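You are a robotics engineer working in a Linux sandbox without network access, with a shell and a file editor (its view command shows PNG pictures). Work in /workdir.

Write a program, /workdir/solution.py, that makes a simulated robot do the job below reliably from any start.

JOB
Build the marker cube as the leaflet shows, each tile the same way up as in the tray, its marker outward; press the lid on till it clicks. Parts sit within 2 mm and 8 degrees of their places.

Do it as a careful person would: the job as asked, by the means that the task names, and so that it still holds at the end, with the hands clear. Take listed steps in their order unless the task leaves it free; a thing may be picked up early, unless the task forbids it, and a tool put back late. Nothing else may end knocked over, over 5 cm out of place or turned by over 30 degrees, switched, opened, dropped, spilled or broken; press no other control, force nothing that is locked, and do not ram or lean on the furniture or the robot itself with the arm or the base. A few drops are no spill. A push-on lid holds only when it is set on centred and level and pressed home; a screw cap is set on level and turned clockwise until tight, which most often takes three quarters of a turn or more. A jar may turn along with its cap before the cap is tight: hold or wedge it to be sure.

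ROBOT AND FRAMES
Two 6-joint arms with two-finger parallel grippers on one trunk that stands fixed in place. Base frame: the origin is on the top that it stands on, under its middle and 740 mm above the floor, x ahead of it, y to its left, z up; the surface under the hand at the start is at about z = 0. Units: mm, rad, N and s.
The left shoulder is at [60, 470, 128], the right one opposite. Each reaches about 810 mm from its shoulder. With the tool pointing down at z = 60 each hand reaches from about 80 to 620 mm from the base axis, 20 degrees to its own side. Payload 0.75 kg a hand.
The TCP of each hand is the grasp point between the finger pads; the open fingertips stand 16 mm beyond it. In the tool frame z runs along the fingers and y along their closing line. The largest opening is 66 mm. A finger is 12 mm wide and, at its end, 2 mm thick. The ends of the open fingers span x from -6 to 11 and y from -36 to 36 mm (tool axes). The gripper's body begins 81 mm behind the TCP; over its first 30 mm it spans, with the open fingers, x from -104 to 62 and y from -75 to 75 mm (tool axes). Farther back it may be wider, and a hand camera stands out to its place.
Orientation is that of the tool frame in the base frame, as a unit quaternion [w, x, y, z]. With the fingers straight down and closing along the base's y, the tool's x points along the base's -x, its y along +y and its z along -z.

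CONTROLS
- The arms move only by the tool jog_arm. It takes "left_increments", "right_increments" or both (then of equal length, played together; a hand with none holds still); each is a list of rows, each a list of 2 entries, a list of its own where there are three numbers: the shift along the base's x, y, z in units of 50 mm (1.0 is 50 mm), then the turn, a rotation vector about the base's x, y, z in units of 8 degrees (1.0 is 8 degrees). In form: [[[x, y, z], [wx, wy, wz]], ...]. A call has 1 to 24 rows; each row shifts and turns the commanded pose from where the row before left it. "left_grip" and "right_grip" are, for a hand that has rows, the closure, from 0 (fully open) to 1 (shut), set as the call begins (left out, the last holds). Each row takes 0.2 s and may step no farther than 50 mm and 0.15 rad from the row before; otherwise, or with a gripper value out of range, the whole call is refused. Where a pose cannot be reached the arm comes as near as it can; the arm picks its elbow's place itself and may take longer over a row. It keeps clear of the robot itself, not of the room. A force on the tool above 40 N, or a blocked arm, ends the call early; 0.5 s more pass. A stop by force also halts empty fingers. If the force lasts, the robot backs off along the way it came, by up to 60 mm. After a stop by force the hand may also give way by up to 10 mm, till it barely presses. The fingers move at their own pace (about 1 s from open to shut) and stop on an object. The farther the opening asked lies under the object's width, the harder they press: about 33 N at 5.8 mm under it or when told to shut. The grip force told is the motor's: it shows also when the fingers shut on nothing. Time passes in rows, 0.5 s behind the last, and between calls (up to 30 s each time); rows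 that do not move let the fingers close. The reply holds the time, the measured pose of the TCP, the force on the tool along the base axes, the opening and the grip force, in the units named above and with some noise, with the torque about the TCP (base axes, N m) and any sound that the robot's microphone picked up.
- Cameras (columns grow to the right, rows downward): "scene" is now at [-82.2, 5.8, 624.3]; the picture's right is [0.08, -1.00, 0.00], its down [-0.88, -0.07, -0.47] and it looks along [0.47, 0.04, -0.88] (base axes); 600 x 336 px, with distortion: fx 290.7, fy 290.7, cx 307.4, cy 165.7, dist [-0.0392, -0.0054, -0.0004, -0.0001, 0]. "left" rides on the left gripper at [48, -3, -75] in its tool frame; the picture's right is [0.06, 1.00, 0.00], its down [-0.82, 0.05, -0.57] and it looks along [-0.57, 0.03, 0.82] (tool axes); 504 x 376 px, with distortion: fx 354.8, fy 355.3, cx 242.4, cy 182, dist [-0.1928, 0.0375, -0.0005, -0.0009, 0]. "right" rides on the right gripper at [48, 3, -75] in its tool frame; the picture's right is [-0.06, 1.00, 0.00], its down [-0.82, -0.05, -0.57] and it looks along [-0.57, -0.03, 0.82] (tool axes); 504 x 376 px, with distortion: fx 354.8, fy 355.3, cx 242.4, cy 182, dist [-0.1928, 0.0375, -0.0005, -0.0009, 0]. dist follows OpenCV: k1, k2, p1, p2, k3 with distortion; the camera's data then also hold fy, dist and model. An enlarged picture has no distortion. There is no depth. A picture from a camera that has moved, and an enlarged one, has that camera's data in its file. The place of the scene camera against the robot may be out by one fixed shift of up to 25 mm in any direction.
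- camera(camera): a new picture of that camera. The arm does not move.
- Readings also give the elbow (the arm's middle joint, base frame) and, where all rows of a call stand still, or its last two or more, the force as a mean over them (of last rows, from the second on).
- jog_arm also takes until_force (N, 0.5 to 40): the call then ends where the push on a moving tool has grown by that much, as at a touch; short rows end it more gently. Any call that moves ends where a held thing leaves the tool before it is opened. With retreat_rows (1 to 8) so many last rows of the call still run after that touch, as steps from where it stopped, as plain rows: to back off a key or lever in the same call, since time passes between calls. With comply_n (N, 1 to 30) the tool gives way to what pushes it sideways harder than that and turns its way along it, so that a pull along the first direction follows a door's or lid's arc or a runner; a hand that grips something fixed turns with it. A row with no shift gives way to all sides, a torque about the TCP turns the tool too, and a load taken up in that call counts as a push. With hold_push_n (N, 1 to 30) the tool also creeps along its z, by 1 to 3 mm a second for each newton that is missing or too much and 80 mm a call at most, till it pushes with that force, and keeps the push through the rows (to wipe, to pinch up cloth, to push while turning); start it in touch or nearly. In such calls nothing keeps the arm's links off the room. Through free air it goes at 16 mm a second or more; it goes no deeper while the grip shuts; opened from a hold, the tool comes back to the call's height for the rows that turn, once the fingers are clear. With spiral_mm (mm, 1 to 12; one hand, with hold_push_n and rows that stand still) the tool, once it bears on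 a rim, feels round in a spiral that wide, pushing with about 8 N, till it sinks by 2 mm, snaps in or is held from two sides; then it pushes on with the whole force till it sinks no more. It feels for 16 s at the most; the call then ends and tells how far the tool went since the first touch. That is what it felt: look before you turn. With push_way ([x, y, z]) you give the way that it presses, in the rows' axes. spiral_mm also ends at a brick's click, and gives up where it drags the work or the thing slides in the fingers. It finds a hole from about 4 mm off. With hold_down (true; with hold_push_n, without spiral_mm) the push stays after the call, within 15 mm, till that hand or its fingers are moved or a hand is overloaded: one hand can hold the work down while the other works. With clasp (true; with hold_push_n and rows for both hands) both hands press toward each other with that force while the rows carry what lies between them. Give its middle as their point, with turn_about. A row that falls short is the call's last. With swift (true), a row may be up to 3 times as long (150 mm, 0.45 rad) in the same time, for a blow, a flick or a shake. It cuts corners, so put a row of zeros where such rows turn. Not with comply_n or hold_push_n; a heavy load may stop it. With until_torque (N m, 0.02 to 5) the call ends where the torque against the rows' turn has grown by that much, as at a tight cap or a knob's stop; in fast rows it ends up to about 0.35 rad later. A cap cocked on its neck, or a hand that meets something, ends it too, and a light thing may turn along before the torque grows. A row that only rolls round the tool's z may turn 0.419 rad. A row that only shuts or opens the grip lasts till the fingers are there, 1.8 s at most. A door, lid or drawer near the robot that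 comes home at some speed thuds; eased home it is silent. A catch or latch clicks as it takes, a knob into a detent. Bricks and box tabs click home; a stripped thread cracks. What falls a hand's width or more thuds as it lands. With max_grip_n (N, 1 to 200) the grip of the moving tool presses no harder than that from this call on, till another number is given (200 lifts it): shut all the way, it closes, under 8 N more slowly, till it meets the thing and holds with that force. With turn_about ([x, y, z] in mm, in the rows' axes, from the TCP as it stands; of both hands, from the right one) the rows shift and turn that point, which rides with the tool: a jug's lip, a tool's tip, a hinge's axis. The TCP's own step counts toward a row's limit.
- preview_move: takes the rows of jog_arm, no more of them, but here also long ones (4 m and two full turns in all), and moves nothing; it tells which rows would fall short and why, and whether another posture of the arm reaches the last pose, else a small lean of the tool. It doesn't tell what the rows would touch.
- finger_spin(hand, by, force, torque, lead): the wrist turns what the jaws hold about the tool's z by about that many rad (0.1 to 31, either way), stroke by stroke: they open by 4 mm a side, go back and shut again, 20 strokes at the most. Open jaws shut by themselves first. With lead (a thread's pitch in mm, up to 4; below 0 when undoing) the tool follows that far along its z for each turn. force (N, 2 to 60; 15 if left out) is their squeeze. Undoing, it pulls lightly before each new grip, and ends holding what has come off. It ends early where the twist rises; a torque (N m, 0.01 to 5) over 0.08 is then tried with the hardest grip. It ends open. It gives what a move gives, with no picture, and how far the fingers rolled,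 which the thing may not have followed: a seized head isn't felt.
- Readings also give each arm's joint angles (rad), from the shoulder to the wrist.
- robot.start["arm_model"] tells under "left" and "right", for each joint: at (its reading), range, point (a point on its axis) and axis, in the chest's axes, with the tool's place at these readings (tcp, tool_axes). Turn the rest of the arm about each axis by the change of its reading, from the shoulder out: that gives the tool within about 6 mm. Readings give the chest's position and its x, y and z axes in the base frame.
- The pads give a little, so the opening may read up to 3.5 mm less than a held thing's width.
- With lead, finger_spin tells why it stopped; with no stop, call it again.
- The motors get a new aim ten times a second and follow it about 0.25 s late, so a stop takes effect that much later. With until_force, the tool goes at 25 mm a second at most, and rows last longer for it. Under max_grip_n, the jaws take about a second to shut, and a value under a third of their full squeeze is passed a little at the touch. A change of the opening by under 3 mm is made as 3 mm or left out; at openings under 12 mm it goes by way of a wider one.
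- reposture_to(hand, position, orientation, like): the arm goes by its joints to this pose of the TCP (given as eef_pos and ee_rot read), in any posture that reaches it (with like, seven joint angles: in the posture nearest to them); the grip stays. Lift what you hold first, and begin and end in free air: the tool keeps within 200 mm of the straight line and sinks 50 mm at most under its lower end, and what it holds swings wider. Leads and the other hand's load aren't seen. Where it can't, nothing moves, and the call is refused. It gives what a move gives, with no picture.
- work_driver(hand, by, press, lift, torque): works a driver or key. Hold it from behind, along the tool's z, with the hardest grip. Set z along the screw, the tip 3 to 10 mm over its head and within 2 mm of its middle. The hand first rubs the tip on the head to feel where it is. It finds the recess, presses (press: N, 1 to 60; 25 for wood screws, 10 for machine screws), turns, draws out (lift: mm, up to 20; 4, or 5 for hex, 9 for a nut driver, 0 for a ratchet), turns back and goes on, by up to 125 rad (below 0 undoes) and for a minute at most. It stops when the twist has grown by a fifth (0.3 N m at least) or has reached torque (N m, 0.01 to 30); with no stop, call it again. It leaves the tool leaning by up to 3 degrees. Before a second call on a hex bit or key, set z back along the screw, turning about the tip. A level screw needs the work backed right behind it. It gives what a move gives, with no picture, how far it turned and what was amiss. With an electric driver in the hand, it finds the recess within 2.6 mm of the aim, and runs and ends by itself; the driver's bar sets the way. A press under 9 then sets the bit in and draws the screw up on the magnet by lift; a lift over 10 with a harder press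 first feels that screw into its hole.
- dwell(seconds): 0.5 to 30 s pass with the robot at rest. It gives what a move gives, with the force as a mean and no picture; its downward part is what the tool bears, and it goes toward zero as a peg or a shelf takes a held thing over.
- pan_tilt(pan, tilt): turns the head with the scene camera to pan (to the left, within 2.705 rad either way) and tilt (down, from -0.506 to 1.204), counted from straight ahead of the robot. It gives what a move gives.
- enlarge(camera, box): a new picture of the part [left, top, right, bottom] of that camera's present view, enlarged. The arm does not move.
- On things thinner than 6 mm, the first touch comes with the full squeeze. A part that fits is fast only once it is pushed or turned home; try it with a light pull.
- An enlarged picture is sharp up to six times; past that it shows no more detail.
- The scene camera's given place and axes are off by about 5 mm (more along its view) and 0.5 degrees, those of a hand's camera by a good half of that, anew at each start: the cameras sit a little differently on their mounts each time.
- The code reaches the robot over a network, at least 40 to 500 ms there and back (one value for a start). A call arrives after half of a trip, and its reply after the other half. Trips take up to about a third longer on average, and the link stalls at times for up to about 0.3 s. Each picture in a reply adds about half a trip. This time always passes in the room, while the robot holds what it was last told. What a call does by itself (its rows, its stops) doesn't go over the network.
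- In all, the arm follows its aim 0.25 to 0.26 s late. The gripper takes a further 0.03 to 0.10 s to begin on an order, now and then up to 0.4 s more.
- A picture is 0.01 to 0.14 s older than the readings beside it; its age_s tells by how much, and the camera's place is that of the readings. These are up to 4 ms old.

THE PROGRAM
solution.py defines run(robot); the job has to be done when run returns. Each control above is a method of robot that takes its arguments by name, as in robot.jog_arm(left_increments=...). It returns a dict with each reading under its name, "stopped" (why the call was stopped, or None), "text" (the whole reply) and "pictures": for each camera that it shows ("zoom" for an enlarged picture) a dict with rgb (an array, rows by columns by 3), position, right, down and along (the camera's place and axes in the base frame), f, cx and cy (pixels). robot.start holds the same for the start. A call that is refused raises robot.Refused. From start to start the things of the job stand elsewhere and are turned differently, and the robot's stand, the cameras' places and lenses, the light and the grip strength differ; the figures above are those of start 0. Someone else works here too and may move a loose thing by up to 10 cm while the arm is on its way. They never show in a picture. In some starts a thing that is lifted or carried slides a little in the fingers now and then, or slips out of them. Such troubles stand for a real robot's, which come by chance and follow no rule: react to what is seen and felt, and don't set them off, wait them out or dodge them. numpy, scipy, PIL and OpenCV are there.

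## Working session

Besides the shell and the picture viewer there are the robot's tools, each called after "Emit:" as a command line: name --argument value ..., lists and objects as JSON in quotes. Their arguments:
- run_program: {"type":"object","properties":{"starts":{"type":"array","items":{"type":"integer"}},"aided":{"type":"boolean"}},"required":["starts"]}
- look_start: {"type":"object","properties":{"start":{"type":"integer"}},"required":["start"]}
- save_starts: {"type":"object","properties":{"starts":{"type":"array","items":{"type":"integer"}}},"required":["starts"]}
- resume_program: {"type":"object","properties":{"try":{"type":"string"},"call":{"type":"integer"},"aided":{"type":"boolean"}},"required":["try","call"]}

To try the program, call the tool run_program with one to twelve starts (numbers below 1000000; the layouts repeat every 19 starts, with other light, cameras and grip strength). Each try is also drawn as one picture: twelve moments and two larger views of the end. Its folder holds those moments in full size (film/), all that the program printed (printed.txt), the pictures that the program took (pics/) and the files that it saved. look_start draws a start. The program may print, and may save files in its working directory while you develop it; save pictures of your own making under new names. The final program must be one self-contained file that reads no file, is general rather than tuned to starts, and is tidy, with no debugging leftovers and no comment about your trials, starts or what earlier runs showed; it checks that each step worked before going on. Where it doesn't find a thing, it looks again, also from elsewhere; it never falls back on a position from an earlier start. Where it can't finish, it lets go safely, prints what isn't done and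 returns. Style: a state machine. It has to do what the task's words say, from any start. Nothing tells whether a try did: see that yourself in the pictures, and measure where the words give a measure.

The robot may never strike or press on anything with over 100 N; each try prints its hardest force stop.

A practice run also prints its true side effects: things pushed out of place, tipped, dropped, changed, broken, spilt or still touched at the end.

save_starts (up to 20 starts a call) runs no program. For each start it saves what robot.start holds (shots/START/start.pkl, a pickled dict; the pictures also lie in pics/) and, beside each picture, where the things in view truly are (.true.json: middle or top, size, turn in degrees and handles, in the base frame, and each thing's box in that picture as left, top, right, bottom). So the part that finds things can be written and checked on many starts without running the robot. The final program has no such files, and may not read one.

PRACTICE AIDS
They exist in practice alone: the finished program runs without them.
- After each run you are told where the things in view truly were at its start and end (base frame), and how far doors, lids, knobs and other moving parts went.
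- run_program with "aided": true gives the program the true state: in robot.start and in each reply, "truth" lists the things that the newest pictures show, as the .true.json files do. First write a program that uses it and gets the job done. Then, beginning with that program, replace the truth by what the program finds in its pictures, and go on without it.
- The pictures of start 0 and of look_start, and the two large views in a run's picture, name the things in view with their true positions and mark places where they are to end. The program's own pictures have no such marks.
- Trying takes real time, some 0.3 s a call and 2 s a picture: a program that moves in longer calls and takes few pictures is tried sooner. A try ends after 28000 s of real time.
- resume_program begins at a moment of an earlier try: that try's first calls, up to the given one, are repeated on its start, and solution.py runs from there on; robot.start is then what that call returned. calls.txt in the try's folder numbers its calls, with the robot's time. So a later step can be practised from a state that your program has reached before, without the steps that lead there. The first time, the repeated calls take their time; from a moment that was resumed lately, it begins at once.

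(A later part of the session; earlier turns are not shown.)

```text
82 RECOVER rubber damper t=101
84 SURVEY rubber damper t=105
      86 best_frame [0.62] [209.83 -15.81  -3.27] yaw -78.7 tilt [0.6 0.2]
      87 recognise [0.31] None
survey: the rubber damper is not to be recognised
87 RECOVER rubber damper t=106
89 SURVEY rubber damper t=109
      91 best_frame [0.63] [209.9  -15.82  -3.33] yaw -78.7 tilt [0.6 0.1]
      92 recognise [0.29] None
survey: the rubber damper is not to be recognised
92 RECOVER rubber damper t=110
94 SURVEY rubber damper t=114
      96 best_frame [0.63] [209.88 -15.84  -3.36] yaw -78.6 tilt [0.6 0.2]
      97 recognise [0.31] None
survey: the rubber damper is not to be recognised
97 FINISH rubber damper t=115
not fitted: rubber damper, motion sensor, red tile, green tile, yellow tile, orange tile, lid

start 16: the program ran to its end; ended at 348 s after 219 calls; force stops 0; side effects: none; picture: runs/019_start16/film.png
truly, at the start (base frame, mm): cube frame middle [204.0, -13.0, 25.0], turned -72.0 degrees; brass ballast middle [110.0, 22.0, 7.0], turned 60.0 degrees; rubber damper middle [93.0, 232.0, 9.0], turned -90.0 degrees; motion sensor middle [185.0, 232.0, 9.0], turned -90.0 degrees; red marker tile middle [190.0, -148.0, 26.0], turned -90.0 degrees; green marker tile middle [100.0, -232.0, 26.0], turned -90.0 degrees; yellow marker tile middle [190.0, -232.0, 26.0], turned -90.0 degrees; orange marker tile middle [100.0, -148.0, 26.0], turned -90.0 degrees; cube lid middle [206.0, 160.0, 11.0], turned -77.0 degrees; marker cube leaflet middle [442.0, 5.0, 133.0], turned -108.0 degrees; cube core tray middle [145.0, 190.0, 6.0], turned -90.0 degrees; marker tile tray middle [145.0, -190.0, 7.0], turned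 -90.0 degrees
truly, at the end (base frame, mm): cube frame middle [204.0, -12.0, 25.0], turned -72.0 degrees; brass ballast middle [204.0, -12.0, 13.0], turned 72.0 degrees; rubber damper middle [204.0, -12.0, 25.0], turned -78.0 degrees; red marker tile middle [181.0, -19.0, 28.0], turned -72.0 degrees; cube lid middle [204.0, -13.0, 51.0], turned -72.0 degrees; cube core tray middle [145.0, 190.0, 6.0], turned -90.0 degrees; marker tile tray middle [145.0, -191.0, 7.0], turned -90.0 degrees; marker cube leaflet middle [442.0, 5.0, 133.0], turned -108.0 degrees
-0.1]
170 SURVEY orange tile t=264
      173 best_frame [0.72] [210.37 -15.88  15.87] yaw -72.1 tilt [-0.1  0.2]
      174 recognise [0.83, 0.78, 0.83, 0.79, 0.83] [ 106.76 -152.87   14.92] yaw -91.2 tilt [ 0.2 -0.1]
   plan right source [ 110.54 -155.76    4.  ] yaw -91.2 tilt [ 0.2 -0.1] tool yaw -1 tip [ 0.  0. 27.] place yaw -72
175 APPROACH orange tile t=272
      177 recognise [0.92] [  94.34 -146.71    1.66] yaw -90.4 tilt [-0.1 -0.1]
      179 approach Plate q 0.93 [  94.99 -146.67    2.46] yaw -90.4 tilt [ 0.  -0.3]
179 GRASP orange tile t=282
   settle 1 left [-0.72  0.23 -0.72]
183 CARRY orange tile t=289
      185 best_frame [0.73] [197.61  -9.22  -3.15] yaw -71.7 tilt [0.5 0.3]
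185 ENGAGE orange tile t=294
   187 in frame [ 0.21 -0.8  49.12] yaw -0.1 tilt [ 0.2 -0. ] z 55.12 F [-4.4, -20.7, -4.6] tip [ 0.15 -1.86 25.68]
   settle 2 left [-0.11  0.96  5.02]
   191 in frame [ 0.36  0.12 38.45] yaw -0.1 tilt [ 1.9 -0.5] z 44.45 F [-3.5, -12.2, 4.7] tip [ 0.15 -1.83 25.65]
191 RELEASE orange tile t=302
   193 in frame [ 0.03 -0.09 19.21] yaw -0.1 tilt [-0.6 -0.3] z 25.21 F [5.0, 22.0, 1.1] tip [ 0.13 -1.93 25.86]
194 INSPECT orange tile t=307
      196 INSPECTED q 1.00 colour 1.00 [-0.19 -0.04  0.54] yaw -0.2 tilt [ 0.1 -0. ]
196 SURVEY lid t=309
      198 best_frame [0.67] [210.26 -16.    15.56] yaw -72.2 tilt [0.4 0.7]
      199 recognise [1.0, 1.0, 1.0, 1.0, 1.0] [214.59 156.2   24.96] yaw -77.1 tilt [ 0.1 -1.1]
   plan left source [222.44 160.18  10.  ] yaw -77.1 tilt [ 0.1 -1.1] tool yaw 13 tip [ -0. -13.  -2.] place yaw 18
200 APPROACH lid t=314
      202 recognise [1.0] [197.84 157.5   10.4 ] yaw -77.1 tilt [-0.1 -0. ]
      204 approach Plate q 1.00 [197.56 157.36  10.6 ] yaw -77.1 tilt [-0.   0.1]
204 GRASP lid t=323
   settle 0 left [-0.44 -0.07  1.19]
207 CARRY lid t=328
      209 best_frame [0.8] [194.77 -14.75  -0.79] yaw -72.3 tilt [0.1 0.4]
209 ENGAGE lid t=331
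   211 in frame [ 0.47 -0.44 11.48] yaw 0.0 tilt [0.2 0.7] z 61.48 F [0.2, -3.9, 6.1] tip [  0.08 -13.57  -1.11]
   settle 0 left [-0.25 -0.54  3.99]
   213 in frame [-0.13 -0.04  1.14] yaw 0.4 tilt [-0.   1.7] z 51.14 F [-3.7, 15.0, 0.2] tip [  0.06 -13.59  -1.09]
213 RELEASE lid t=337
   215 in frame [ 0.41 -0.04  0.54] yaw 0.1 tilt [-0.1  0.2] z 50.54 F [4.7, -20.7, 2.0] tip [  0.07 -13.58  -1.09]
   [216 jog_arm] None ['heard: snap']
216 INSPECT lid t=341
      218 INSPECTED q 1.00 colour 1.00 [ 0.3  -0.03  0.3 ] yaw 0.4 tilt [0.  0.1]
218 FINISH  t=343
the cube is built

start 17: the program ran to its end; ended at 313 s after 252 calls; force stops 0; side effects: none; picture: runs/019_start17/film.png
truly, at the start (base frame, mm): cube frame middle [171.0, 26.0, 25.0], turned -75.0 degrees; brass ballast middle [68.0, 168.0, 11.0], turned 71.0 degrees; rubber damper middle [93.0, 232.0, 9.0], turned -90.0 degrees; motion sensor middle [185.0, 232.0, 9.0], turned -90.0 degrees; red marker tile middle [190.0, -148.0, 26.0], turned -90.0 degrees; green marker tile middle [100.0, -232.0, 26.0], turned -90.0 degrees; yellow marker tile middle [190.0, -232.0, 26.0], turned -90.0 degrees; orange marker tile middle [100.0, -148.0, 26.0], turned -90.0 degrees; cube lid middle [196.0, 134.0, 11.0], turned -94.0 degrees; marker cube leaflet middle [416.0, -3.0, 133.0], turned -104.0 degrees; cube core tray middle [145.0, 190.0, 6.0], turned -90.0 degrees; marker tile tray middle [145.0, -190.0, 7.0], turned -90.0 degrees
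truly, at the end (base frame, mm): cube frame middle [170.0, 23.0, 25.0], turned -75.0 degrees; brass ballast middle [169.0, 23.0, 13.0], turned 90.0 degrees; rubber damper middle [169.0, 23.0, 25.0], turned -60.0 degrees; red marker tile middle [147.0, 16.0, 28.0], turned -75.0 degrees; orange marker tile middle [163.0, 46.0, 28.0], turned -165.0 degrees; cube lid middle [170.0, 23.0, 50.0], turned -75.0 degrees; marker tile tray middle [145.0, -193.0, 7.0], turned -90.0 degrees; cube core tray middle [145.0, 190.0, 6.0], turned -90.0 degrees; marker cube leaflet middle [416.0, -3.0, 133.0], turned -104.0 degrees
40
      196 best_frame [0.72] [170.96  24.03  -4.65] yaw -75.8 tilt [ 0.4 -0.1]
196 ENGAGE orange tile t=245
   198 in frame [-0.48 -0.48 46.23] yaw -0.0 tilt [0.7 0.1] z 52.23 F [6.1, 25.3, 2.3] tip [ 0.05 -0.09 26.58]
   settle 0 left [0.34 0.56 2.23]
   200 in frame [-0.43 -1.39 44.31] yaw -0.0 tilt [ 0.5 -0. ] z 50.31 F [1.0, 5.1, 7.0] tip [ 0.04 -0.06 26.56]
   202 in frame [-0.32  0.04 41.07] yaw -0.1 tilt [ 0.5 -0.3] z 47.07 F [5.0, 26.9, 1.8] tip [ 0.05 -0.08 26.56]
   settle 8 left [0.25 0.74 5.63]
   212 in frame [-0.43 -1.18 46.39] yaw -0.0 tilt [-0. -0.] z 52.39 F [-1.9, -7.6, 1.9] tip [ 0.06 -0.09 26.57]
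   214 in frame [ 0.31  0.2  35.42] yaw -0.1 tilt [ 1.3 -0.5] z 41.42 F [-4.0, -18.5, -0.5] tip [ 0.04 -0.1  26.59]
214 RELEASE orange tile t=262
   216 in frame [ 0.12  0.13 17.97] yaw -0.1 tilt [-0.1 -0. ] z 23.97 F [4.5, 24.6, 2.8] tip [ 0.03 -0.16 26.73]
217 INSPECT orange tile t=265
      219 track_frame Cube q 0.69 [170.85  23.4   -4.32] yaw -75.6 tilt [ 0.3 -0.1]
      219 INSPECTED q 1.00 colour 1.00 [0.03 0.08 0.66] yaw -0.1 tilt [ 0.3 -0.1]
219 SURVEY lid t=267
      221 best_frame [0.75] [170.67  17.3   13.14] yaw -74.5 tilt [0.2 0.5]
      222 recognise [1.0, 1.0, 1.0, 1.0, 1.0] [198.   127.7   22.43] yaw -93.8 tilt [-0.4 -0.9]
   plan left source [204.15 130.39  10.  ] yaw -93.8 tilt [-0.4 -0.9] tool yaw -94 tip [-13.   0.  -2.] place yaw -75
223 APPROACH lid t=271
      225 recognise [1.0] [189.5  127.05   9.34] yaw -94.5 tilt [-0.2 -0.4]
      227 approach Plate q 1.00 [189.58 127.36   9.07] yaw -94.5 tilt [-0.  -0.3]
227 GRASP lid t=279
   settle 1 left [-0.73  0.8  -0.5 ]
231 CARRY lid t=285
      233 best_frame [0.82] [160.77  16.62  -2.98] yaw -75.3 tilt [-0.1 -0.2]
233 ENGAGE lid t=287
   235 in frame [ 0.9  -0.87 13.51] yaw -0.1 tilt [0.  0.1] z 63.51 F [1.4, -1.3, 5.3] tip [-13.98  -0.14  -2.56]
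   settle 1 left [ 0.25 -0.59  5.  ]
   238 in frame [-0.11  0.34  2.33] yaw -0.2 tilt [-0.   1.2] z 52.33 F [0.6, -1.9, 3.9] tip [-14.02  -0.16  -2.55]
238 RELEASE lid t=292
   240 in frame [-0.14  0.36  2.25] yaw -0.3 tilt [-0.1 -0.1] z 52.25 F [4.5, -16.7, 4.1] tip [-13.99  -0.14  -2.55]
241 INSPECT lid t=295
      243 INSPECTED q 1.00 colour 1.00 [-0.19  0.31  0.86] yaw -0.5 tilt [-0.2 -0. ]
243 PRESS lid t=297
   settle 0 left [-0.24 -1.15  5.85]
   [246 jog_arm] None ['heard: snap']
249 INSPECT lid t=308
      251 INSPECTED q 1.00 colour 1.00 [-0.4   0.11 -0.5 ] yaw -0.3 tilt [-0.4 -0.6]
251 FINISH  t=309
the cube is built

start 18: the program ran to its end; ended at 394 s after 277 calls; force stops 0; side effects: none; picture: runs/019_start18/film.png
truly, at the start (base frame, mm): cube frame middle [188.0, 13.0, 25.0], turned -58.0 degrees; brass ballast middle [100.0, 17.0, 7.0], turned 26.0 degrees; rubber damper middle [87.0, 238.0, 9.0], turned -92.0 degrees; motion sensor middle [179.0, 234.0, 9.0], turned -92.0 degrees; red marker tile middle [196.0, -150.0, 26.0], turned -89.0 degrees; green marker tile middle [107.0, -235.0, 26.0], turned -89.0 degrees; yellow marker tile middle [197.0, -234.0, 26.0], turned -89.0 degrees; orange marker tile middle [106.0, -151.0, 26.0], turned -89.0 degrees; cube lid middle [75.0, 144.0, 11.0], turned 64.0 degrees; marker cube leaflet middle [453.0, -55.0, 133.0], turned -79.0 degrees; marker tile tray middle [152.0, -193.0, 7.0], turned -89.0 degrees; cube core tray middle [138.0, 194.0, 6.0], turned -92.0 degrees
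truly, at the end (base frame, mm): cube frame middle [187.0, 8.0, 25.0], turned -58.0 degrees; red marker tile middle [167.0, -4.0, 28.0], turned -58.0 degrees; yellow marker tile middle [207.0, 21.0, 28.0], turned 122.0 degrees; orange marker tile middle [174.0, 29.0, 28.0], turned -148.0 degrees; cube lid middle [187.0, 8.0, 50.0], turned -57.0 degrees; cube core tray middle [137.0, 194.0, 6.0], turned -92.0 degrees; marker tile tray middle [152.0, -191.0, 7.0], turned -89.0 degrees; marker cube leaflet middle [453.0, -55.0, 133.0], turned -79.0 degrees
9 -0.7] z 46.65 F [5.2, 23.8, 0.3] tip [ 0.04  0.23 27.45]
   settle 12 left [-0.36 -0.92  2.64]
   234 in frame [ 0.51  1.22 44.83] yaw -1.1 tilt [ 0.1 -0.5] z 50.83 F [0.1, -1.6, 8.0] tip [ 0.02  0.21 27.51]
   236 in frame [-0.97 -0.18 48.67] yaw -0.1 tilt [ 0.2 -0.2] z 54.67 F [0.1, -1.6, -4.1] tip [ 0.03  0.18 27.53]
   settle 3 left [0.02 0.82 2.8 ]
   241 in frame [-0.12 -0.62 41.82] yaw -0.1 tilt [ 0.3 -0.4] z 47.82 F [0.0, -1.1, 4.7] tip [ 0.02  0.22 27.47]
   243 in frame [ 0.36  0.09 35.36] yaw -0.2 tilt [ 0.9 -1. ] z 41.36 F [-3.9, -17.7, -2.5] tip [ 0.02  0.2  27.52]
243 RELEASE orange tile t=339
   245 in frame [-0.03 -0.2  17.15] yaw 0.4 tilt [0.1 0.1] z 23.15 F [4.9, 20.5, 1.8] tip [ 0.01  0.11 27.7 ]
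246 INSPECT orange tile t=344
      248 track_frame Cube q 0.69 [183.77  11.7   -7.02] yaw -61.6 tilt [ 0.  -0.1]
      248 INSPECTED q 0.93 colour 1.00 [ 0.35 -0.21 -0.24] yaw -0.0 tilt [-0.3 -0.1]
248 SURVEY lid t=345
      250 best_frame [0.64] [186.22   8.32  17.65] yaw -58.0 tilt [0.6 0.8]
      251 recognise [1.0, 1.0, 1.0, 1.0, 1.0] [ 75.24 144.22  27.98] yaw 63.9 tilt [ 0.8 -0.5]
   plan left source [ 80.45 148.65  10.  ] yaw 63.9 tilt [ 0.8 -0.5] tool yaw -26 tip [ 0. 13. -2.] place yaw -148
252 APPROACH lid t=350
      254 recognise [1.0] [ 86.62 143.83   6.25] yaw 63.0 tilt [-0.2 -0.1]
      256 approach Plate q 1.00 [ 86.66 144.29   6.32] yaw 62.9 tilt [-0.2 -0.1]
256 GRASP lid t=359
   settle 0 left [ 0.12 -0.43  1.11]
259 CARRY lid t=364
      262 best_frame [0.86] [190.74   0.04  -5.38] yaw -58.4 tilt [-0.  -1.9]
262 ENGAGE lid t=371
      264 track_frame Cube q 0.66 [190.48  -0.03  -4.53] yaw -58.0 tilt [-0.2 -0.5]
   264 in frame [-1.6   0.19 10.48] yaw -0.3 tilt [ 1.6 -0.4] z 60.48 F [1.6, 0.2, 4.4] tip [-3.74 12.85 -1.14]
   settle 5 left [ 0.36 -0.71  3.31]
      271 track_frame Cube q 0.67 [190.32   0.27  -4.91] yaw -58.1 tilt [-0.3 -0.6]
   271 in frame [-0.26  0.14  3.55] yaw -0.4 tilt [0.4 0.3] z 53.55 F [0.2, 0.6, 3.8] tip [-3.71 12.86 -1.14]
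271 RELEASE lid t=382
   [272 jog_arm] None ['heard: snap']
      273 track_frame Cube q 0.70 [190.49   0.37  -4.89] yaw -58.0 tilt [-0.2 -0.8]
   273 in frame [ 0.02  0.37 -0.1 ] yaw -0.1 tilt [-0.1  0.2] z 49.90 F [2.0, -9.4, 10.7] tip [-3.72 12.89 -1.12]
274 INSPECT lid t=386
      276 track_frame Cube q 0.67 [190.58  -0.55  -5.15] yaw -57.9 tilt [-0.3 -1.1]
      276 INSPECTED q 1.00 colour 1.00 [ 0.14  0.5  -0.1 ] yaw -0.0 tilt [-0.6  0.2]
276 FINISH  t=388
the cube is built

start 19: the program ran to its end; ended at 309 s after 233 calls; force stops 0; side effects: none; picture: runs/019_start19/film.png
truly, at the start (base frame, mm): cube frame middle [155.0, -29.0, 25.0], turned -120.0 degrees; brass ballast middle [132.0, 166.0, 11.0], turned -132.0 degrees; rubber damper middle [93.0, 232.0, 9.0], turned -90.0 degrees; motion sensor middle [185.0, 232.0, 9.0], turned -90.0 degrees; red marker tile middle [190.0, -148.0, 26.0], turned -90.0 degrees; green marker tile middle [100.0, -232.0, 26.0], turned -90.0 degrees; yellow marker tile middle [190.0, -232.0, 26.0], turned -90.0 degrees; orange marker tile middle [100.0, -148.0, 26.0], turned -90.0 degrees; cube lid middle [215.0, 140.0, 11.0], turned -172.0 degrees; marker cube leaflet middle [425.0, -43.0, 133.0], turned -102.0 degrees; marker tile tray middle [145.0, -190.0, 7.0], turned -90.0 degrees; cube core tray middle [145.0, 190.0, 6.0], turned -90.0 degrees
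truly, at the end (base frame, mm): cube frame middle [156.0, -30.0, 25.0], turned -120.0 degrees; brass ballast middle [156.0, -30.0, 13.0], turned -161.0 degrees; rubber damper middle [156.0, -31.0, 25.0], turned -121.0 degrees; red marker tile middle [135.0, -18.0, 28.0], turned -120.0 degrees; green marker tile middle [144.0, -51.0, 28.0], turned -30.0 degrees; cube lid middle [156.0, -30.0, 50.0], turned -120.0 degrees; marker tile tray middle [144.0, -191.0, 7.0], turned -89.0 degrees; cube core tray middle [145.0, 190.0, 6.0], turned -90.0 degrees; marker cube leaflet middle [425.0, -43.0, 133.0], turned -102.0 degrees
7.1 tilt [ 0.  -0.7]
176 GRASP orange tile t=225
   settle 1 left [-0.48  0.02  0.65]
180 CARRY orange tile t=232
      183 best_frame [0.72] [160.45 -33.35  -0.85] yaw -118.3 tilt [-0.1 -0.9]
183 ENGAGE orange tile t=240
   185 in frame [-1.   0.3 47.7] yaw 0.2 tilt [0.  0.3] z 53.70 F [0.5, -0.8, 3.5] tip [ 0.01  0.91 27.51]
   settle 2 left [-0.    0.72  4.68]
   189 in frame [-0.45  0.18 37.78] yaw 0.1 tilt [1.2 0.6] z 43.78 F [-0.3, -3.0, 3.5] tip [ 0.02  0.95 27.44]
189 RELEASE orange tile t=247
   191 in frame [-0.39  0.13 16.9 ] yaw 0.0 tilt [-0.2 -0.2] z 22.90 F [1.0, 4.0, 8.3] tip [-0.01  0.9  27.59]
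192 INSPECT orange tile t=251
      194 track_frame Cube q 0.69 [159.77 -34.13  -0.9 ] yaw -118.0 tilt [-0.2 -0.8]
      194 INSPECTED q 1.00 colour 1.00 [-0.1  -0.1   0.34] yaw -0.0 tilt [ 0.1 -0.1]
194 SURVEY lid t=252
      197 best_frame [0.65] [145.36 -24.78  10.98] yaw -120.4 tilt [-0.2  1.4]
      198 recognise [1.0, 1.0, 1.0, 1.0, 1.0] [206.72 145.41  18.75] yaw -172.5 tilt [ 0.  -1.1]
   plan left source [211.14 147.56  10.  ] yaw -172.5 tilt [ 0.  -1.1] tool yaw 8 tip [13. -0. -2.] place yaw 60
199 APPROACH lid t=262
      201 recognise [1.0] [219.43 138.02   9.73] yaw -173.8 tilt [-0.3 -1.4]
      203 approach Plate q 1.00 [219.75 138.54   9.71] yaw -173.8 tilt [-0.1 -1.4]
203 GRASP lid t=269
   settle 1 left [ 0.6 -0.4  0.7]
207 CARRY lid t=275
      209 best_frame [0.72] [160.05 -30.92  -3.07] yaw -121.7 tilt [-0.2 -0.5]
209 ENGAGE lid t=278
      211 track_frame Cube q 0.67 [159.76 -30.78  -1.71] yaw -121.5 tilt [-0.2  0.1]
   211 in frame [ 1.26  1.17 12.96] yaw 0.1 tilt [0.5 0. ] z 62.96 F [1.9, -5.1, 5.4] tip [12.6   0.13 -1.4 ]
   settle 2 left [0.04 0.   3.38]
   215 in frame [-0.41 -0.95  5.01] yaw 0.0 tilt [0.  0.8] z 55.01 F [-1.8, 11.7, 2.6] tip [12.56  0.13 -1.42]
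   217 in frame [ 0.09 -0.47  1.73] yaw -0.6 tilt [-0.1  1.5] z 51.73 F [-1.4, 9.8, 3.7] tip [12.61  0.14 -1.48]
217 RELEASE lid t=286
   219 in frame [ 0.06 -0.47  1.3 ] yaw -0.5 tilt [-0.1 -0.4] z 51.30 F [3.1, -18.7, 7.2] tip [12.6   0.15 -1.5 ]
220 INSPECT lid t=290
      222 INSPECTED q 1.00 colour 1.00 [ 0.64 -0.43  0.47] yaw -0.3 tilt [0.6 0.8]
222 PRESS lid t=292
   settle 2 left [ 1.14 -0.64  3.73]
   [227 jog_arm] None ['heard: snap']
230 INSPECT lid t=304
      232 track_frame Cube q 0.66 [160.32 -31.57  -4.43] yaw -121.0 tilt [-0.  -0.2]
      232 INSPECTED q 1.00 colour 1.00 [ 0.37 -0.42  1.55] yaw -0.1 tilt [0.2 0. ]
232 FINISH  t=305
the cube is built

start 20: the program ran to its end; ended at 377 s after 286 calls; force stops 0; side effects: none; picture: runs/019_start20/film.png
truly, at the start (base frame, mm): cube frame middle [154.0, -27.0, 25.0], turned -72.0 degrees; brass ballast middle [63.0, 128.0, 11.0], turned -56.0 degrees; rubber damper middle [43.0, 232.0, 9.0], turned -90.0 degrees; motion sensor middle [135.0, 232.0, 9.0], turned -90.0 degrees; red marker tile middle [140.0, -148.0, 26.0], turned -90.0 degrees; green marker tile middle [50.0, -232.0, 26.0], turned -90.0 degrees; yellow marker tile middle [140.0, -232.0, 26.0], turned -90.0 degrees; orange marker tile middle [50.0, -148.0, 26.0], turned -90.0 degrees; cube lid middle [149.0, 134.0, 11.0], turned 60.0 degrees; marker cube leaflet middle [415.0, -55.0, 133.0], turned -96.0 degrees; cube core tray middle [95.0, 190.0, 6.0], turned -90.0 degrees; marker tile tray middle [95.0, -190.0, 7.0], turned -90.0 degrees
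truly, at the end (base frame, mm): cube frame middle [153.0, -26.0, 25.0], turned -72.0 degrees; brass ballast middle [153.0, -27.0, 13.0], turned -41.0 degrees; red marker tile middle [131.0, -34.0, 28.0], turned -72.0 degrees; orange marker tile middle [146.0, -3.0, 28.0], turned -162.0 degrees; cube lid middle [153.0, -26.0, 50.0], turned -72.0 degrees; cube core tray middle [95.0, 190.0, 6.0], turned -90.0 degrees; marker tile tray middle [95.0, -190.0, 7.0], turned -90.0 degrees; marker cube leaflet middle [415.0, -55.0, 133.0], turned -96.0 degrees
 4.  ] yaw -90.7 tilt [0. 0.] tool yaw -1 tip [ 0.  0. 27.] place yaw -73
219 APPROACH orange tile t=280
      221 recognise [0.92] [  46.05 -145.93    0.65] yaw -87.9 tilt [-0.  -0.2]
      223 approach Plate q 0.94 [  46.23 -146.41    1.4 ] yaw -87.7 tilt [-0.  -0.5]
223 GRASP orange tile t=288
   settle 1 left [-0.03 -0.53 -0.68]
227 CARRY orange tile t=294
      229 best_frame [0.77] [147.75 -21.74  -4.25] yaw -70.1 tilt [ 0.3 -0.3]
229 ENGAGE orange tile t=300
   231 in frame [-0.64 -0.09 48.94] yaw -0.0 tilt [0.7 0.1] z 54.94 F [1.2, 2.3, 5.3] tip [ 0.05  0.2  26.04]
   settle 12 left [-0.12  0.95  4.36]
   245 in frame [-0.36 -0.09 41.1 ] yaw 0.0 tilt [ 1.2 -0.2] z 47.10 F [-0.6, -3.6, 3.4] tip [ 0.04  0.29 25.9 ]
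245 RELEASE orange tile t=317
   247 in frame [ 0.46 -0.01 18.56] yaw -0.1 tilt [ 0.1 -0.2] z 24.56 F [1.2, 8.3, 11.2] tip [ 0.04  0.12 26.29]
248 INSPECT orange tile t=321
      250 INSPECTED q 0.91 colour 1.00 [-0.27 -0.11  0.12] yaw 0.1 tilt [-0.1 -0. ]
250 SURVEY lid t=323
      252 best_frame [0.68] [153.92 -27.34  10.32] yaw -72.5 tilt [0.3 0.8]
      253 recognise [1.0, 1.0, 1.0, 1.0, 1.0] [151.78 132.04  19.28] yaw 60.1 tilt [-0.4 -1.6]
   plan left source [155.62 134.1   10.  ] yaw 60.1 tilt [-0.4 -1.6] tool yaw 60 tip [-13.   0.  -2.] place yaw -72
254 APPROACH lid t=327
      256 recognise [1.0] [150.6  135.38  12.56] yaw 60.9 tilt [-0.7 -1.4]
      258 approach Plate q 1.00 [150.27 134.99  12.62] yaw 60.9 tilt [-0.8 -1.4]
258 GRASP lid t=334
   settle 0 left [ 0.66 -0.25  0.69]
261 CARRY lid t=340
      263 best_frame [0.77] [155.65 -24.25   1.45] yaw -71.2 tilt [ 0.5 -0.3]
263 ENGAGE lid t=345
   265 in frame [-1.13 -0.82 12.29] yaw 0.2 tilt [0.5 0.5] z 62.29 F [1.3, -1.8, 5.0] tip [-12.65  -0.19  -1.31]
   settle 1 left [-0.01 -0.31  2.71]
   268 in frame [0.28 0.15 5.96] yaw 0.7 tilt [0.4 0.8] z 55.96 F [-2.0, 5.8, 3.6] tip [-12.67  -0.19  -1.33]
   270 in frame [-0.48  0.08  1.84] yaw 0.5 tilt [0.4 1.3] z 51.84 F [-3.4, 15.5, 1.6] tip [-12.68  -0.2   -1.31]
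270 RELEASE lid t=352
   272 in frame [-0.08 -0.05  1.44] yaw -0.0 tilt [ 0.  -0.2] z 51.44 F [2.0, -17.2, 6.0] tip [-12.71  -0.18  -1.3 ]
273 INSPECT lid t=356
      275 INSPECTED q 1.00 colour 1.00 [0.02 0.06 1.17] yaw 0.2 tilt [0.  0.1]
275 PRESS lid t=358
   settle 2 left [ 0.17 -1.    3.87]
   [280 jog_arm] None ['heard: snap']
283 INSPECT lid t=371
      285 INSPECTED q 1.00 colour 1.00 [-0.05 -0.44  0.48] yaw 0.2 tilt [0.3 0.1]
285 FINISH  t=372
the cube is built

start 21: the program ran to its end; ended at 413 s after 239 calls; force stops 0; side effects: none; picture: runs/019_start21/film.png
truly, at the start (base frame, mm): cube frame middle [164.0, -20.0, 25.0], turned -120.0 degrees; brass ballast middle [134.0, 162.0, 11.0], turned -152.0 degrees; rubber damper middle [93.0, 232.0, 9.0], turned -90.0 degrees; motion sensor middle [185.0, 232.0, 9.0], turned -90.0 degrees; red marker tile middle [190.0, -148.0, 26.0], turned -90.0 degrees; green marker tile middle [100.0, -232.0, 26.0], turned -90.0 degrees; yellow marker tile middle [190.0, -232.0, 26.0], turned -90.0 degrees; orange marker tile middle [100.0, -148.0, 26.0], turned -90.0 degrees; cube lid middle [107.0, 73.0, 9.0], turned -90.0 degrees; marker cube leaflet middle [468.0, 23.0, 133.0], turned -96.0 degrees; marker tile tray middle [145.0, -190.0, 7.0], turned -90.0 degrees; cube core tray middle [145.0, 190.0, 6.0], turned -90.0 degrees
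truly, at the end (base frame, mm): cube frame middle [162.0, -18.0, 25.0], turned -119.0 degrees; brass ballast middle [162.0, -18.0, 13.0], turned -173.0 degrees; rubber damper middle [162.0, -18.0, 25.0], turned -113.0 degrees; red marker tile middle [141.0, -7.0, 28.0], turned -119.0 degrees; cube lid middle [162.0, -18.0, 50.0], turned -119.0 degrees; cube core tray middle [145.0, 191.0, 6.0], turned -90.0 degrees; marker tile tray middle [144.0, -193.0, 7.0], turned -90.0 degrees; marker cube leaflet middle [468.0, 23.0, 133.0], turned -96.0 degrees
 99.38 -157.52   13.7 ] yaw -90.9 tilt [0.2 0.2]
   plan right source [ 102.62 -160.15    4.  ] yaw -90.9 tilt [0.2 0.2] tool yaw -1 tip [ 0.  0. 27.] place yaw -119
172 APPROACH orange tile t=287
      174 recognise [0.94] [  99.41 -151.56    2.43] yaw -92.5 tilt [-0.4 -0.3]
      176 approach Plate q 1.00 [  99.56 -150.01    2.65] yaw -92.6 tilt [-0.4 -0.7]
176 GRASP orange tile t=297
   settle 1 left [0.15 0.72 0.9 ]
180 CARRY orange tile t=304
      183 best_frame [0.75] [159.48 -17.31  -2.42] yaw -121.1 tilt [-0.7  0.1]
183 ENGAGE orange tile t=315
   185 in frame [-0.02 -0.17 50.29] yaw 0.1 tilt [-0.2 -0. ] z 56.29 F [-3.5, -10.4, 1.9] tip [-0.02  0.02 27.68]
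   settle 4 left [0.34 1.23 5.56]
   191 in frame [-0.09 -0.48 40.13] yaw 0.0 tilt [0.8 0.5] z 46.13 F [0.5, 3.9, 5.9] tip [-0.03  0.05 27.6 ]
191 RELEASE orange tile t=326
   193 in frame [-0.21 -0.18 16.66] yaw 0.0 tilt [-0.8 -0. ] z 22.66 F [3.9, 15.9, 12.1] tip [-0.03 -0.01 27.74]
194 INSPECT orange tile t=332
      196 INSPECTED q 1.00 colour 1.00 [-0.24  0.01  0.25] yaw 0.3 tilt [ 0.3 -0. ]
196 SURVEY lid t=334
      199 best_frame [0.65] [160.86 -21.8   12.7 ] yaw -118.8 tilt [-0.1  0.7]
      200 recognise [0.93, 0.94, 0.93, 0.93, 0.93] [105.65  67.77  22.94] yaw -89.9 tilt [7.  0.1]
   plan left source [110.02  69.24  10.02] yaw -89.9 tilt [7.  0.1] tool yaw 0 tip [ -0. -13.  -2.] place yaw -29
201 APPROACH lid t=345
      203 recognise [0.98] [101.66  74.16   7.88] yaw -87.4 tilt [ 7.  -0.1]
      205 approach Plate q 1.00 [101.52  73.54   8.21] yaw -87.4 tilt [ 7.  -0.1]
205 GRASP lid t=356
   settle 2 left [ 0.16  0.03 -0.35]
210 CARRY lid t=364
      212 best_frame [0.88] [157.12 -16.1   -1.81] yaw -116.4 tilt [-0.1 -0. ]
212 ENGAGE lid t=369
   214 in frame [-0.38  1.05 12.72] yaw -0.3 tilt [-0.1 -0.1] z 62.72 F [-0.4, -3.3, 5.4] tip [  0.09 -12.94  -2.44]
   settle 9 left [-0.15 -0.64  4.24]
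   225 in frame [ 0.3  -0.03  3.19] yaw -0.1 tilt [-0.5  0.6] z 53.19 F [-1.1, 7.1, 2.9] tip [  0.1  -12.97  -2.41]
225 RELEASE lid t=387
   227 in frame [-0.15  0.3   2.01] yaw -0.2 tilt [-0.2 -0.4] z 52.01 F [2.6, -14.6, 5.2] tip [  0.11 -12.97  -2.42]
228 INSPECT lid t=392
      230 INSPECTED q 1.00 colour 1.00 [-0.19  0.22  0.8 ] yaw -0.0 tilt [-0.3 -0.2]
230 PRESS lid t=394
   settle 0 left [ 0.43 -0.18  4.55]
   [233 jog_arm] None ['heard: snap']
236 INSPECT lid t=406
      238 INSPECTED q 1.00 colour 1.00 [-0.36  0.13 -0.57] yaw -0.1 tilt [-0.3 -0.2]
238 FINISH  t=408
the cube is built

start 22: the program ran to its end; ended at 491 s after 365 calls; force stops 0; side effects: none; picture: runs/019_start22/film.png
truly, at the start (base frame, mm): cube frame middle [211.0, -24.0, 25.0], turned -75.0 degrees; brass ballast middle [121.0, 119.0, 11.0], turned 102.0 degrees; rubber damper middle [93.0, 232.0, 9.0], turned -90.0 degrees; motion sensor middle [185.0, 232.0, 9.0], turned -90.0 degrees; red marker tile middle [190.0, -148.0, 26.0], turned -90.0 degrees; green marker tile middle [100.0, -232.0, 26.0], turned -90.0 degrees; yellow marker tile middle [190.0, -232.0, 26.0], turned -90.0 degrees; orange marker tile middle [100.0, -148.0, 26.0], turned -90.0 degrees; cube lid middle [188.0, 165.0, 11.0], turned -179.0 degrees; marker cube leaflet middle [454.0, -63.0, 133.0], turned -96.0 degrees; marker tile tray middle [145.0, -190.0, 7.0], turned -90.0 degrees; cube core tray middle [145.0, 190.0, 6.0], turned -90.0 degrees
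truly, at the end (base frame, mm): cube frame middle [214.0, -65.0, 25.0], turned -88.0 degrees; red marker tile middle [191.0, -66.0, 28.0], turned -88.0 degrees; green marker tile middle [215.0, -88.0, 28.0], turned 2.0 degrees; orange marker tile middle [213.0, -41.0, 28.0], turned -178.0 degrees; cube lid middle [214.0, -64.0, 51.0], turned -88.0 degrees; cube core tray middle [145.0, 189.0, 6.0], turned -90.0 degrees; marker tile tray middle [145.0, -191.0, 7.0], turned -90.0 degrees; marker cube leaflet middle [454.0, -63.0, 133.0], turned -96.0 degrees
0.38  3.54] yaw 0.1 tilt [1.3 0.4] z 53.54 F [-6.0, 26.2, 2.1] tip [  0.15 -12.06  -2.78]
   settle 12 left [-1.03  2.23  0.73]
   284 in frame [-2.77 -1.58  6.67] yaw 0.3 tilt [0.3 0.6] z 56.67 F [-4.7, 22.0, -1.3] tip [  0.14 -11.74  -2.75]
   286 in frame [-2.55 -1.57  6.62] yaw 0.4 tilt [0.2 0.7] z 56.62 F [-6.2, 22.3, 2.6] tip [  0.14 -11.75  -2.77]
   288 in frame [ 4.62  1.59 14.01] yaw -1.1 tilt [ 1.6 -0.7] z 64.01 F [-4.3, 20.7, -4.3] tip [  0.13 -11.7   -2.79]
   settle 8 left [ 0.44 -0.42  4.26]
   298 in frame [ 0.28 -0.5   8.32] yaw -0.3 tilt [0.3 0.3] z 58.32 F [-3.9, 15.0, -1.8] tip [  0.15 -11.73  -2.78]
   300 in frame [0.08 1.2  8.75] yaw 0.0 tilt [1.4 0.4] z 58.75 F [-0.4, 1.9, 0.0] tip [  0.12 -11.67  -2.82]
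   settle 8 left [ 0.29 -0.65  4.65]
   310 in frame [0.15 0.22 8.45] yaw 0.5 tilt [0.8 0.7] z 58.45 F [-0.1, -2.1, 4.6] tip [  0.14 -11.71  -2.78]
   312 in frame [0.78 1.06 6.24] yaw -0.5 tilt [1.3 0.3] z 56.24 F [1.2, -0.5, -0.2] tip [  0.15 -11.73  -2.78]
   settle 5 left [ 0.13 -0.99  5.93]
   319 in frame [-0.47  0.21  5.87] yaw -0.6 tilt [0.6 0.9] z 55.87 F [0.8, -4.0, 5.3] tip [  0.15 -11.71  -2.79]
   321 in frame [-0.21 -0.29  3.23] yaw -0.5 tilt [0.5 0.8] z 53.23 F [1.6, -5.3, 6.0] tip [  0.14 -11.75  -2.76]
321 RELEASE lid t=413
   323 in frame [-0.27 -0.57  3.01] yaw -0.0 tilt [0.2 0.5] z 53.01 F [4.6, -24.3, 5.6] tip [  0.16 -11.53  -2.73]
324 INSPECT lid t=416
      326 INSPECTED q 1.00 colour 1.00 [-0.32 -0.35  1.12] yaw -0.3 tilt [0.1 0.2]
326 PRESS lid t=418
   [331 jog_arm] None ['heard: snap']
   settle 6 left [-0.12 -1.77  7.08]
338 INSPECT lid t=435
      340 INSPECTED q 0.51 colour 1.00 [-0.31  0.17 -3.41] yaw 0.7 tilt [2.7 0.8]
      340 INSPECTED q 0.26 colour 0.75 [ 0.05 -0.02  2.08] yaw -0.1 tilt [ 0.1 -2.8]
      340 INSPECTED q 0.24 colour 0.75 [ 0.14 -0.05  2.44] yaw -0.1 tilt [ 0.1 -3. ]
inspect: the lid is not in the frame
340 RECOVER lid t=437
342 SURVEY lid t=440
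      344 best_frame [0.57] [334.97 444.79   7.27] yaw -46.7 tilt [ 0.6 -0.4]
survey: the frame is not to be seen
344 RECOVER lid t=444
346 SURVEY lid t=450
survey: the frame is not to be seen
348 RECOVER lid t=451
350 SURVEY lid t=458
survey: the frame is not to be seen
352 RECOVER lid t=459
354 SURVEY lid t=467
survey: the frame is not to be seen
356 RECOVER lid t=468
358 SURVEY lid t=475
survey: the frame is not to be seen
360 RECOVER lid t=476
362 SURVEY lid t=484
survey: the frame is not to be seen
364 FINISH lid t=485
not fitted: lid

start 23: the program ran to its end; ended at 334 s after 247 calls; force stops 0; side effects: none; picture: runs/019_start23/film.png
truly, at the start (base frame, mm): cube frame middle [95.0, -26.0, 25.0], turned -91.0 degrees; brass ballast middle [59.0, 111.0, 11.0], turned -44.0 degrees; rubber damper middle [43.0, 232.0, 9.0], turned -90.0 degrees; motion sensor middle [135.0, 232.0, 9.0], turned -90.0 degrees; red marker tile middle [130.0, -147.0, 26.0], turned -88.0 degrees; green marker tile middle [42.0, -234.0, 26.0], turned -88.0 degrees; yellow marker tile middle [132.0, -231.0, 26.0], turned -88.0 degrees; orange marker tile middle [40.0, -150.0, 26.0], turned -88.0 degrees; cube lid middle [122.0, 132.0, 11.0], turned -7.0 degrees; marker cube leaflet middle [360.0, -42.0, 133.0], turned -99.0 degrees; marker tile tray middle [86.0, -190.0, 7.0], turned -88.0 degrees; cube core tray middle [95.0, 190.0, 6.0], turned -90.0 degrees
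truly, at the end (base frame, mm): cube frame middle [94.0, -25.0, 25.0], turned -91.0 degrees; red marker tile middle [70.0, -25.0, 28.0], turned -91.0 degrees; cube lid middle [94.0, -25.0, 50.0], turned -91.0 degrees; marker tile tray middle [85.0, -191.0, 7.0], turned -88.0 degrees; cube core tray middle [95.0, 190.0, 6.0], turned -90.0 degrees; marker cube leaflet middle [360.0, -42.0, 133.0], turned -99.0 degrees
0, 0.88, 1.0] [  51.25 -155.52    6.48] yaw -89.7 tilt [-2.4 -3. ]
   plan right source [  51.85 -156.16    4.05] yaw -89.7 tilt [-2.4 -3. ] tool yaw -180 tip [ 0.  0. 27.] place yaw 88
186 APPROACH orange tile t=244
      189 recognise [1.0] [  38.35 -150.47    0.48] yaw -89.7 tilt [-0.  -0.8]
      191 approach Plate q 0.99 [  38.86 -151.3     1.39] yaw -89.9 tilt [-0. -1.]
191 GRASP orange tile t=255
   settle 1 left [-0.63 -0.7  -0.3 ]
195 CARRY orange tile t=261
      198 best_frame [0.93] [ 91.96 -25.2   -3.85] yaw -93.1 tilt [-0.6 -0.2]
198 ENGAGE orange tile t=268
   200 in frame [-0.77 -0.48 51.5 ] yaw 0.4 tilt [-0.4  0.3] z 57.50 F [1.1, 5.4, 6.4] tip [-0.19 -0.11 26.74]
   settle 3 left [0.08 0.41 3.34]
   205 in frame [-0.11  0.84 38.68] yaw -0.1 tilt [1.1 0.3] z 44.68 F [1.5, -0.9, 4.0] tip [-0.19 -0.19 26.55]
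205 RELEASE orange tile t=275
   207 in frame [ 0.43  0.26 18.26] yaw 0.2 tilt [ 1.1 -0.9] z 24.26 F [0.8, 3.9, 6.6] tip [ 0.04  0.48 27.86]
208 INSPECT orange tile t=279
      210 INSPECTED q 1.00 colour 1.00 [-0.01 -0.02 -0.46] yaw 0.0 tilt [-0.  0.]
210 SURVEY lid t=280
      212 best_frame [0.69] [103.09 -26.61  10.34] yaw -91.6 tilt [-0.8 -0.5]
      213 recognise [1.0, 1.0, 1.0, 1.0, 1.0] [134.59 130.32  17.02] yaw -7.6 tilt [ 0.4 -1.4]
   plan left source [137.28 131.86  10.  ] yaw -7.6 tilt [ 0.4 -1.4] tool yaw 82 tip [ -0. -13.  -2.] place yaw -2
214 APPROACH lid t=285
      216 recognise [1.0] [119.67 127.9    8.17] yaw -5.5 tilt [-0.2 -0.3]
      218 approach Plate q 1.00 [120.07 127.88   8.64] yaw -5.5 tilt [-0.2 -0.3]
218 GRASP lid t=293
   settle 1 left [0.67 0.33 0.03]
222 CARRY lid t=299
      224 best_frame [0.85] [ 89.76 -27.33  -3.39] yaw -88.6 tilt [-0.3  0.1]
224 ENGAGE lid t=304
   226 in frame [-1.8  -0.24 10.  ] yaw -0.3 tilt [-0.4  0.1] z 60.00 F [1.0, -15.0, -2.7] tip [  0.15 -12.89  -1.77]
   settle 4 left [-0.12 -0.4   4.03]
   232 in frame [-0.33 -0.31  2.22] yaw -0.5 tilt [-0.   1.4] z 52.22 F [-1.1, 3.0, 2.9] tip [  0.15 -12.87  -1.76]
232 RELEASE lid t=311
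   234 in frame [-0.37 -0.07  1.37] yaw -0.3 tilt [-0.1 -0.5] z 51.37 F [0.5, -17.6, 4.6] tip [  0.16 -12.87  -1.78]
235 INSPECT lid t=314
      237 INSPECTED q 1.00 colour 1.00 [-0.13 -0.25  0.69] yaw -0.7 tilt [0. 0.]
237 PRESS lid t=316
   settle 1 left [ 0.06 -0.91  4.29]
   [241 jog_arm] None ['heard: snap']
244 INSPECT lid t=328
      246 INSPECTED q 1.00 colour 1.00 [-0.05 -0.24 -0.49] yaw -0.7 tilt [-0.1  0. ]
246 FINISH  t=329
the cube is built

start 24: the program ran to its end; ended at 331 s after 237 calls; force stops 0; side effects: none; picture: runs/019_start24/film.png
truly, at the start (base frame, mm): cube frame middle [175.0, 78.0, 25.0], turned -86.0 degrees; brass ballast middle [98.0, 102.0, 7.0], turned -155.0 degrees; rubber damper middle [93.0, 282.0, 9.0], turned -90.0 degrees; motion sensor middle [185.0, 282.0, 9.0], turned -90.0 degrees; red marker tile middle [190.0, -98.0, 26.0], turned -90.0 degrees; green marker tile middle [100.0, -182.0, 26.0], turned -90.0 degrees; yellow marker tile middle [190.0, -182.0, 26.0], turned -90.0 degrees; orange marker tile middle [100.0, -98.0, 26.0], turned -90.0 degrees; cube lid middle [207.0, 197.0, 11.0], turned 45.0 degrees; marker cube leaflet middle [420.0, 1.0, 133.0], turned -92.0 degrees; marker tile tray middle [145.0, -140.0, 7.0], turned -90.0 degrees; cube core tray middle [145.0, 240.0, 6.0], turned -90.0 degrees
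truly, at the end (base frame, mm): cube frame middle [173.0, 74.0, 25.0], turned -87.0 degrees; brass ballast middle [173.0, 74.0, 13.0], turned -163.0 degrees; rubber damper middle [173.0, 74.0, 25.0], turned -90.0 degrees; red marker tile middle [150.0, 72.0, 28.0], turned -87.0 degrees; orange marker tile middle [173.0, 98.0, 28.0], turned -177.0 degrees; cube lid middle [173.0, 74.0, 50.0], turned -87.0 degrees; cube core tray middle [145.0, 240.0, 6.0], turned -90.0 degrees; marker tile tray middle [144.0, -143.0, 7.0], turned -90.0 degrees; marker cube leaflet middle [420.0, 1.0, 133.0], turned -92.0 degrees
 27.] place yaw -87
178 APPROACH orange tile t=240
      180 recognise [0.92] [ 109.44 -101.92    3.79] yaw -87.8 tilt [0.1 0. ]
      182 approach Plate q 1.00 [ 110.46 -102.69    4.6 ] yaw -87.8 tilt [ 0.1 -0.7]
182 GRASP orange tile t=248
   settle 1 left [-0.31 -1.16 -0.96]
186 CARRY orange tile t=255
      188 best_frame [0.81] [187.57  74.32   0.55] yaw -84.2 tilt [ 0.5 -0.4]
188 ENGAGE orange tile t=260
   190 in frame [ 0.37 -0.5  43.45] yaw 0.2 tilt [ 0.5 -0. ] z 49.45 F [7.6, 34.2, 3.7] tip [ 0.07  0.88 26.4 ]
   settle 5 left [0.44 0.37 4.8 ]
   197 in frame [-0.01  0.12 39.75] yaw 0.0 tilt [ 0.8 -0.3] z 45.75 F [1.3, 7.9, 5.7] tip [ 0.06  0.9  26.38]
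197 RELEASE orange tile t=270
   199 in frame [ 0.05 -0.23 18.32] yaw -0.3 tilt [ 0.  -0.1] z 24.32 F [4.3, 19.0, 0.8] tip [ 0.05  0.83 26.54]
200 INSPECT orange tile t=274
      202 INSPECTED q 1.00 colour 1.00 [-0.36  0.17  0.77] yaw 0.1 tilt [ 0.2 -0.1]
202 SURVEY lid t=276
      204 best_frame [0.78] [176.01  76.35  13.49] yaw -86.7 tilt [-0.7  0.5]
      205 recognise [1.0, 1.0, 1.0, 1.0, 1.0] [211.57 198.26  23.05] yaw 44.8 tilt [-0.6 -1.7]
   plan left source [218.33 202.64  10.  ] yaw 44.8 tilt [-0.6 -1.7] tool yaw 45 tip [-13.   0.  -2.] place yaw -87
206 APPROACH lid t=281
      208 recognise [1.0] [212.64 205.     8.62] yaw 45.9 tilt [-0.9 -1.4]
      210 approach Plate q 1.00 [212.59 205.58   9.11] yaw 45.9 tilt [-0.8 -1.4]
210 GRASP lid t=288
   settle 1 left [0.17 0.08 0.08]
214 CARRY lid t=295
      216 best_frame [0.68] [181.7   82.79  -2.55] yaw -86.2 tilt [ 0.2 -0.2]
216 ENGAGE lid t=300
      218 track_frame Cube q 0.69 [181.92  82.41  -2.19] yaw -86.6 tilt [-0.3 -0.3]
   218 in frame [ 0.49 -1.22 13.07] yaw 0.3 tilt [-0.1  0.5] z 63.07 F [1.3, -3.4, 5.2] tip [-13.16  -0.11  -2.63]
   settle 2 left [-0.13 -0.67  2.88]
      222 track_frame Cube q 0.70 [181.61  82.52  -2.34] yaw -86.8 tilt [-0.3 -0.1]
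   222 in frame [0.18 0.07 3.29] yaw 1.0 tilt [-0.3  1.8] z 53.29 F [-2.2, 7.9, 0.0] tip [-13.2   -0.12  -2.61]
222 RELEASE lid t=307
   224 in frame [0.07 0.12 2.59] yaw 0.7 tilt [-0.1 -0.5] z 52.59 F [4.1, -13.9, 3.4] tip [-13.18  -0.1   -2.62]
225 INSPECT lid t=311
      227 INSPECTED q 1.00 colour 1.00 [-0.18  0.23  0.38] yaw 0.9 tilt [-0.1  0.1]
227 PRESS lid t=312
   settle 1 left [-0.65 -1.09  4.44]
   [231 jog_arm] None ['heard: snap']
234 INSPECT lid t=325
      236 INSPECTED q 1.00 colour 1.00 [-0.17 -0.03 -0.68] yaw 0.9 tilt [-0.   0.1]
236 FINISH  t=326
the cube is built
```

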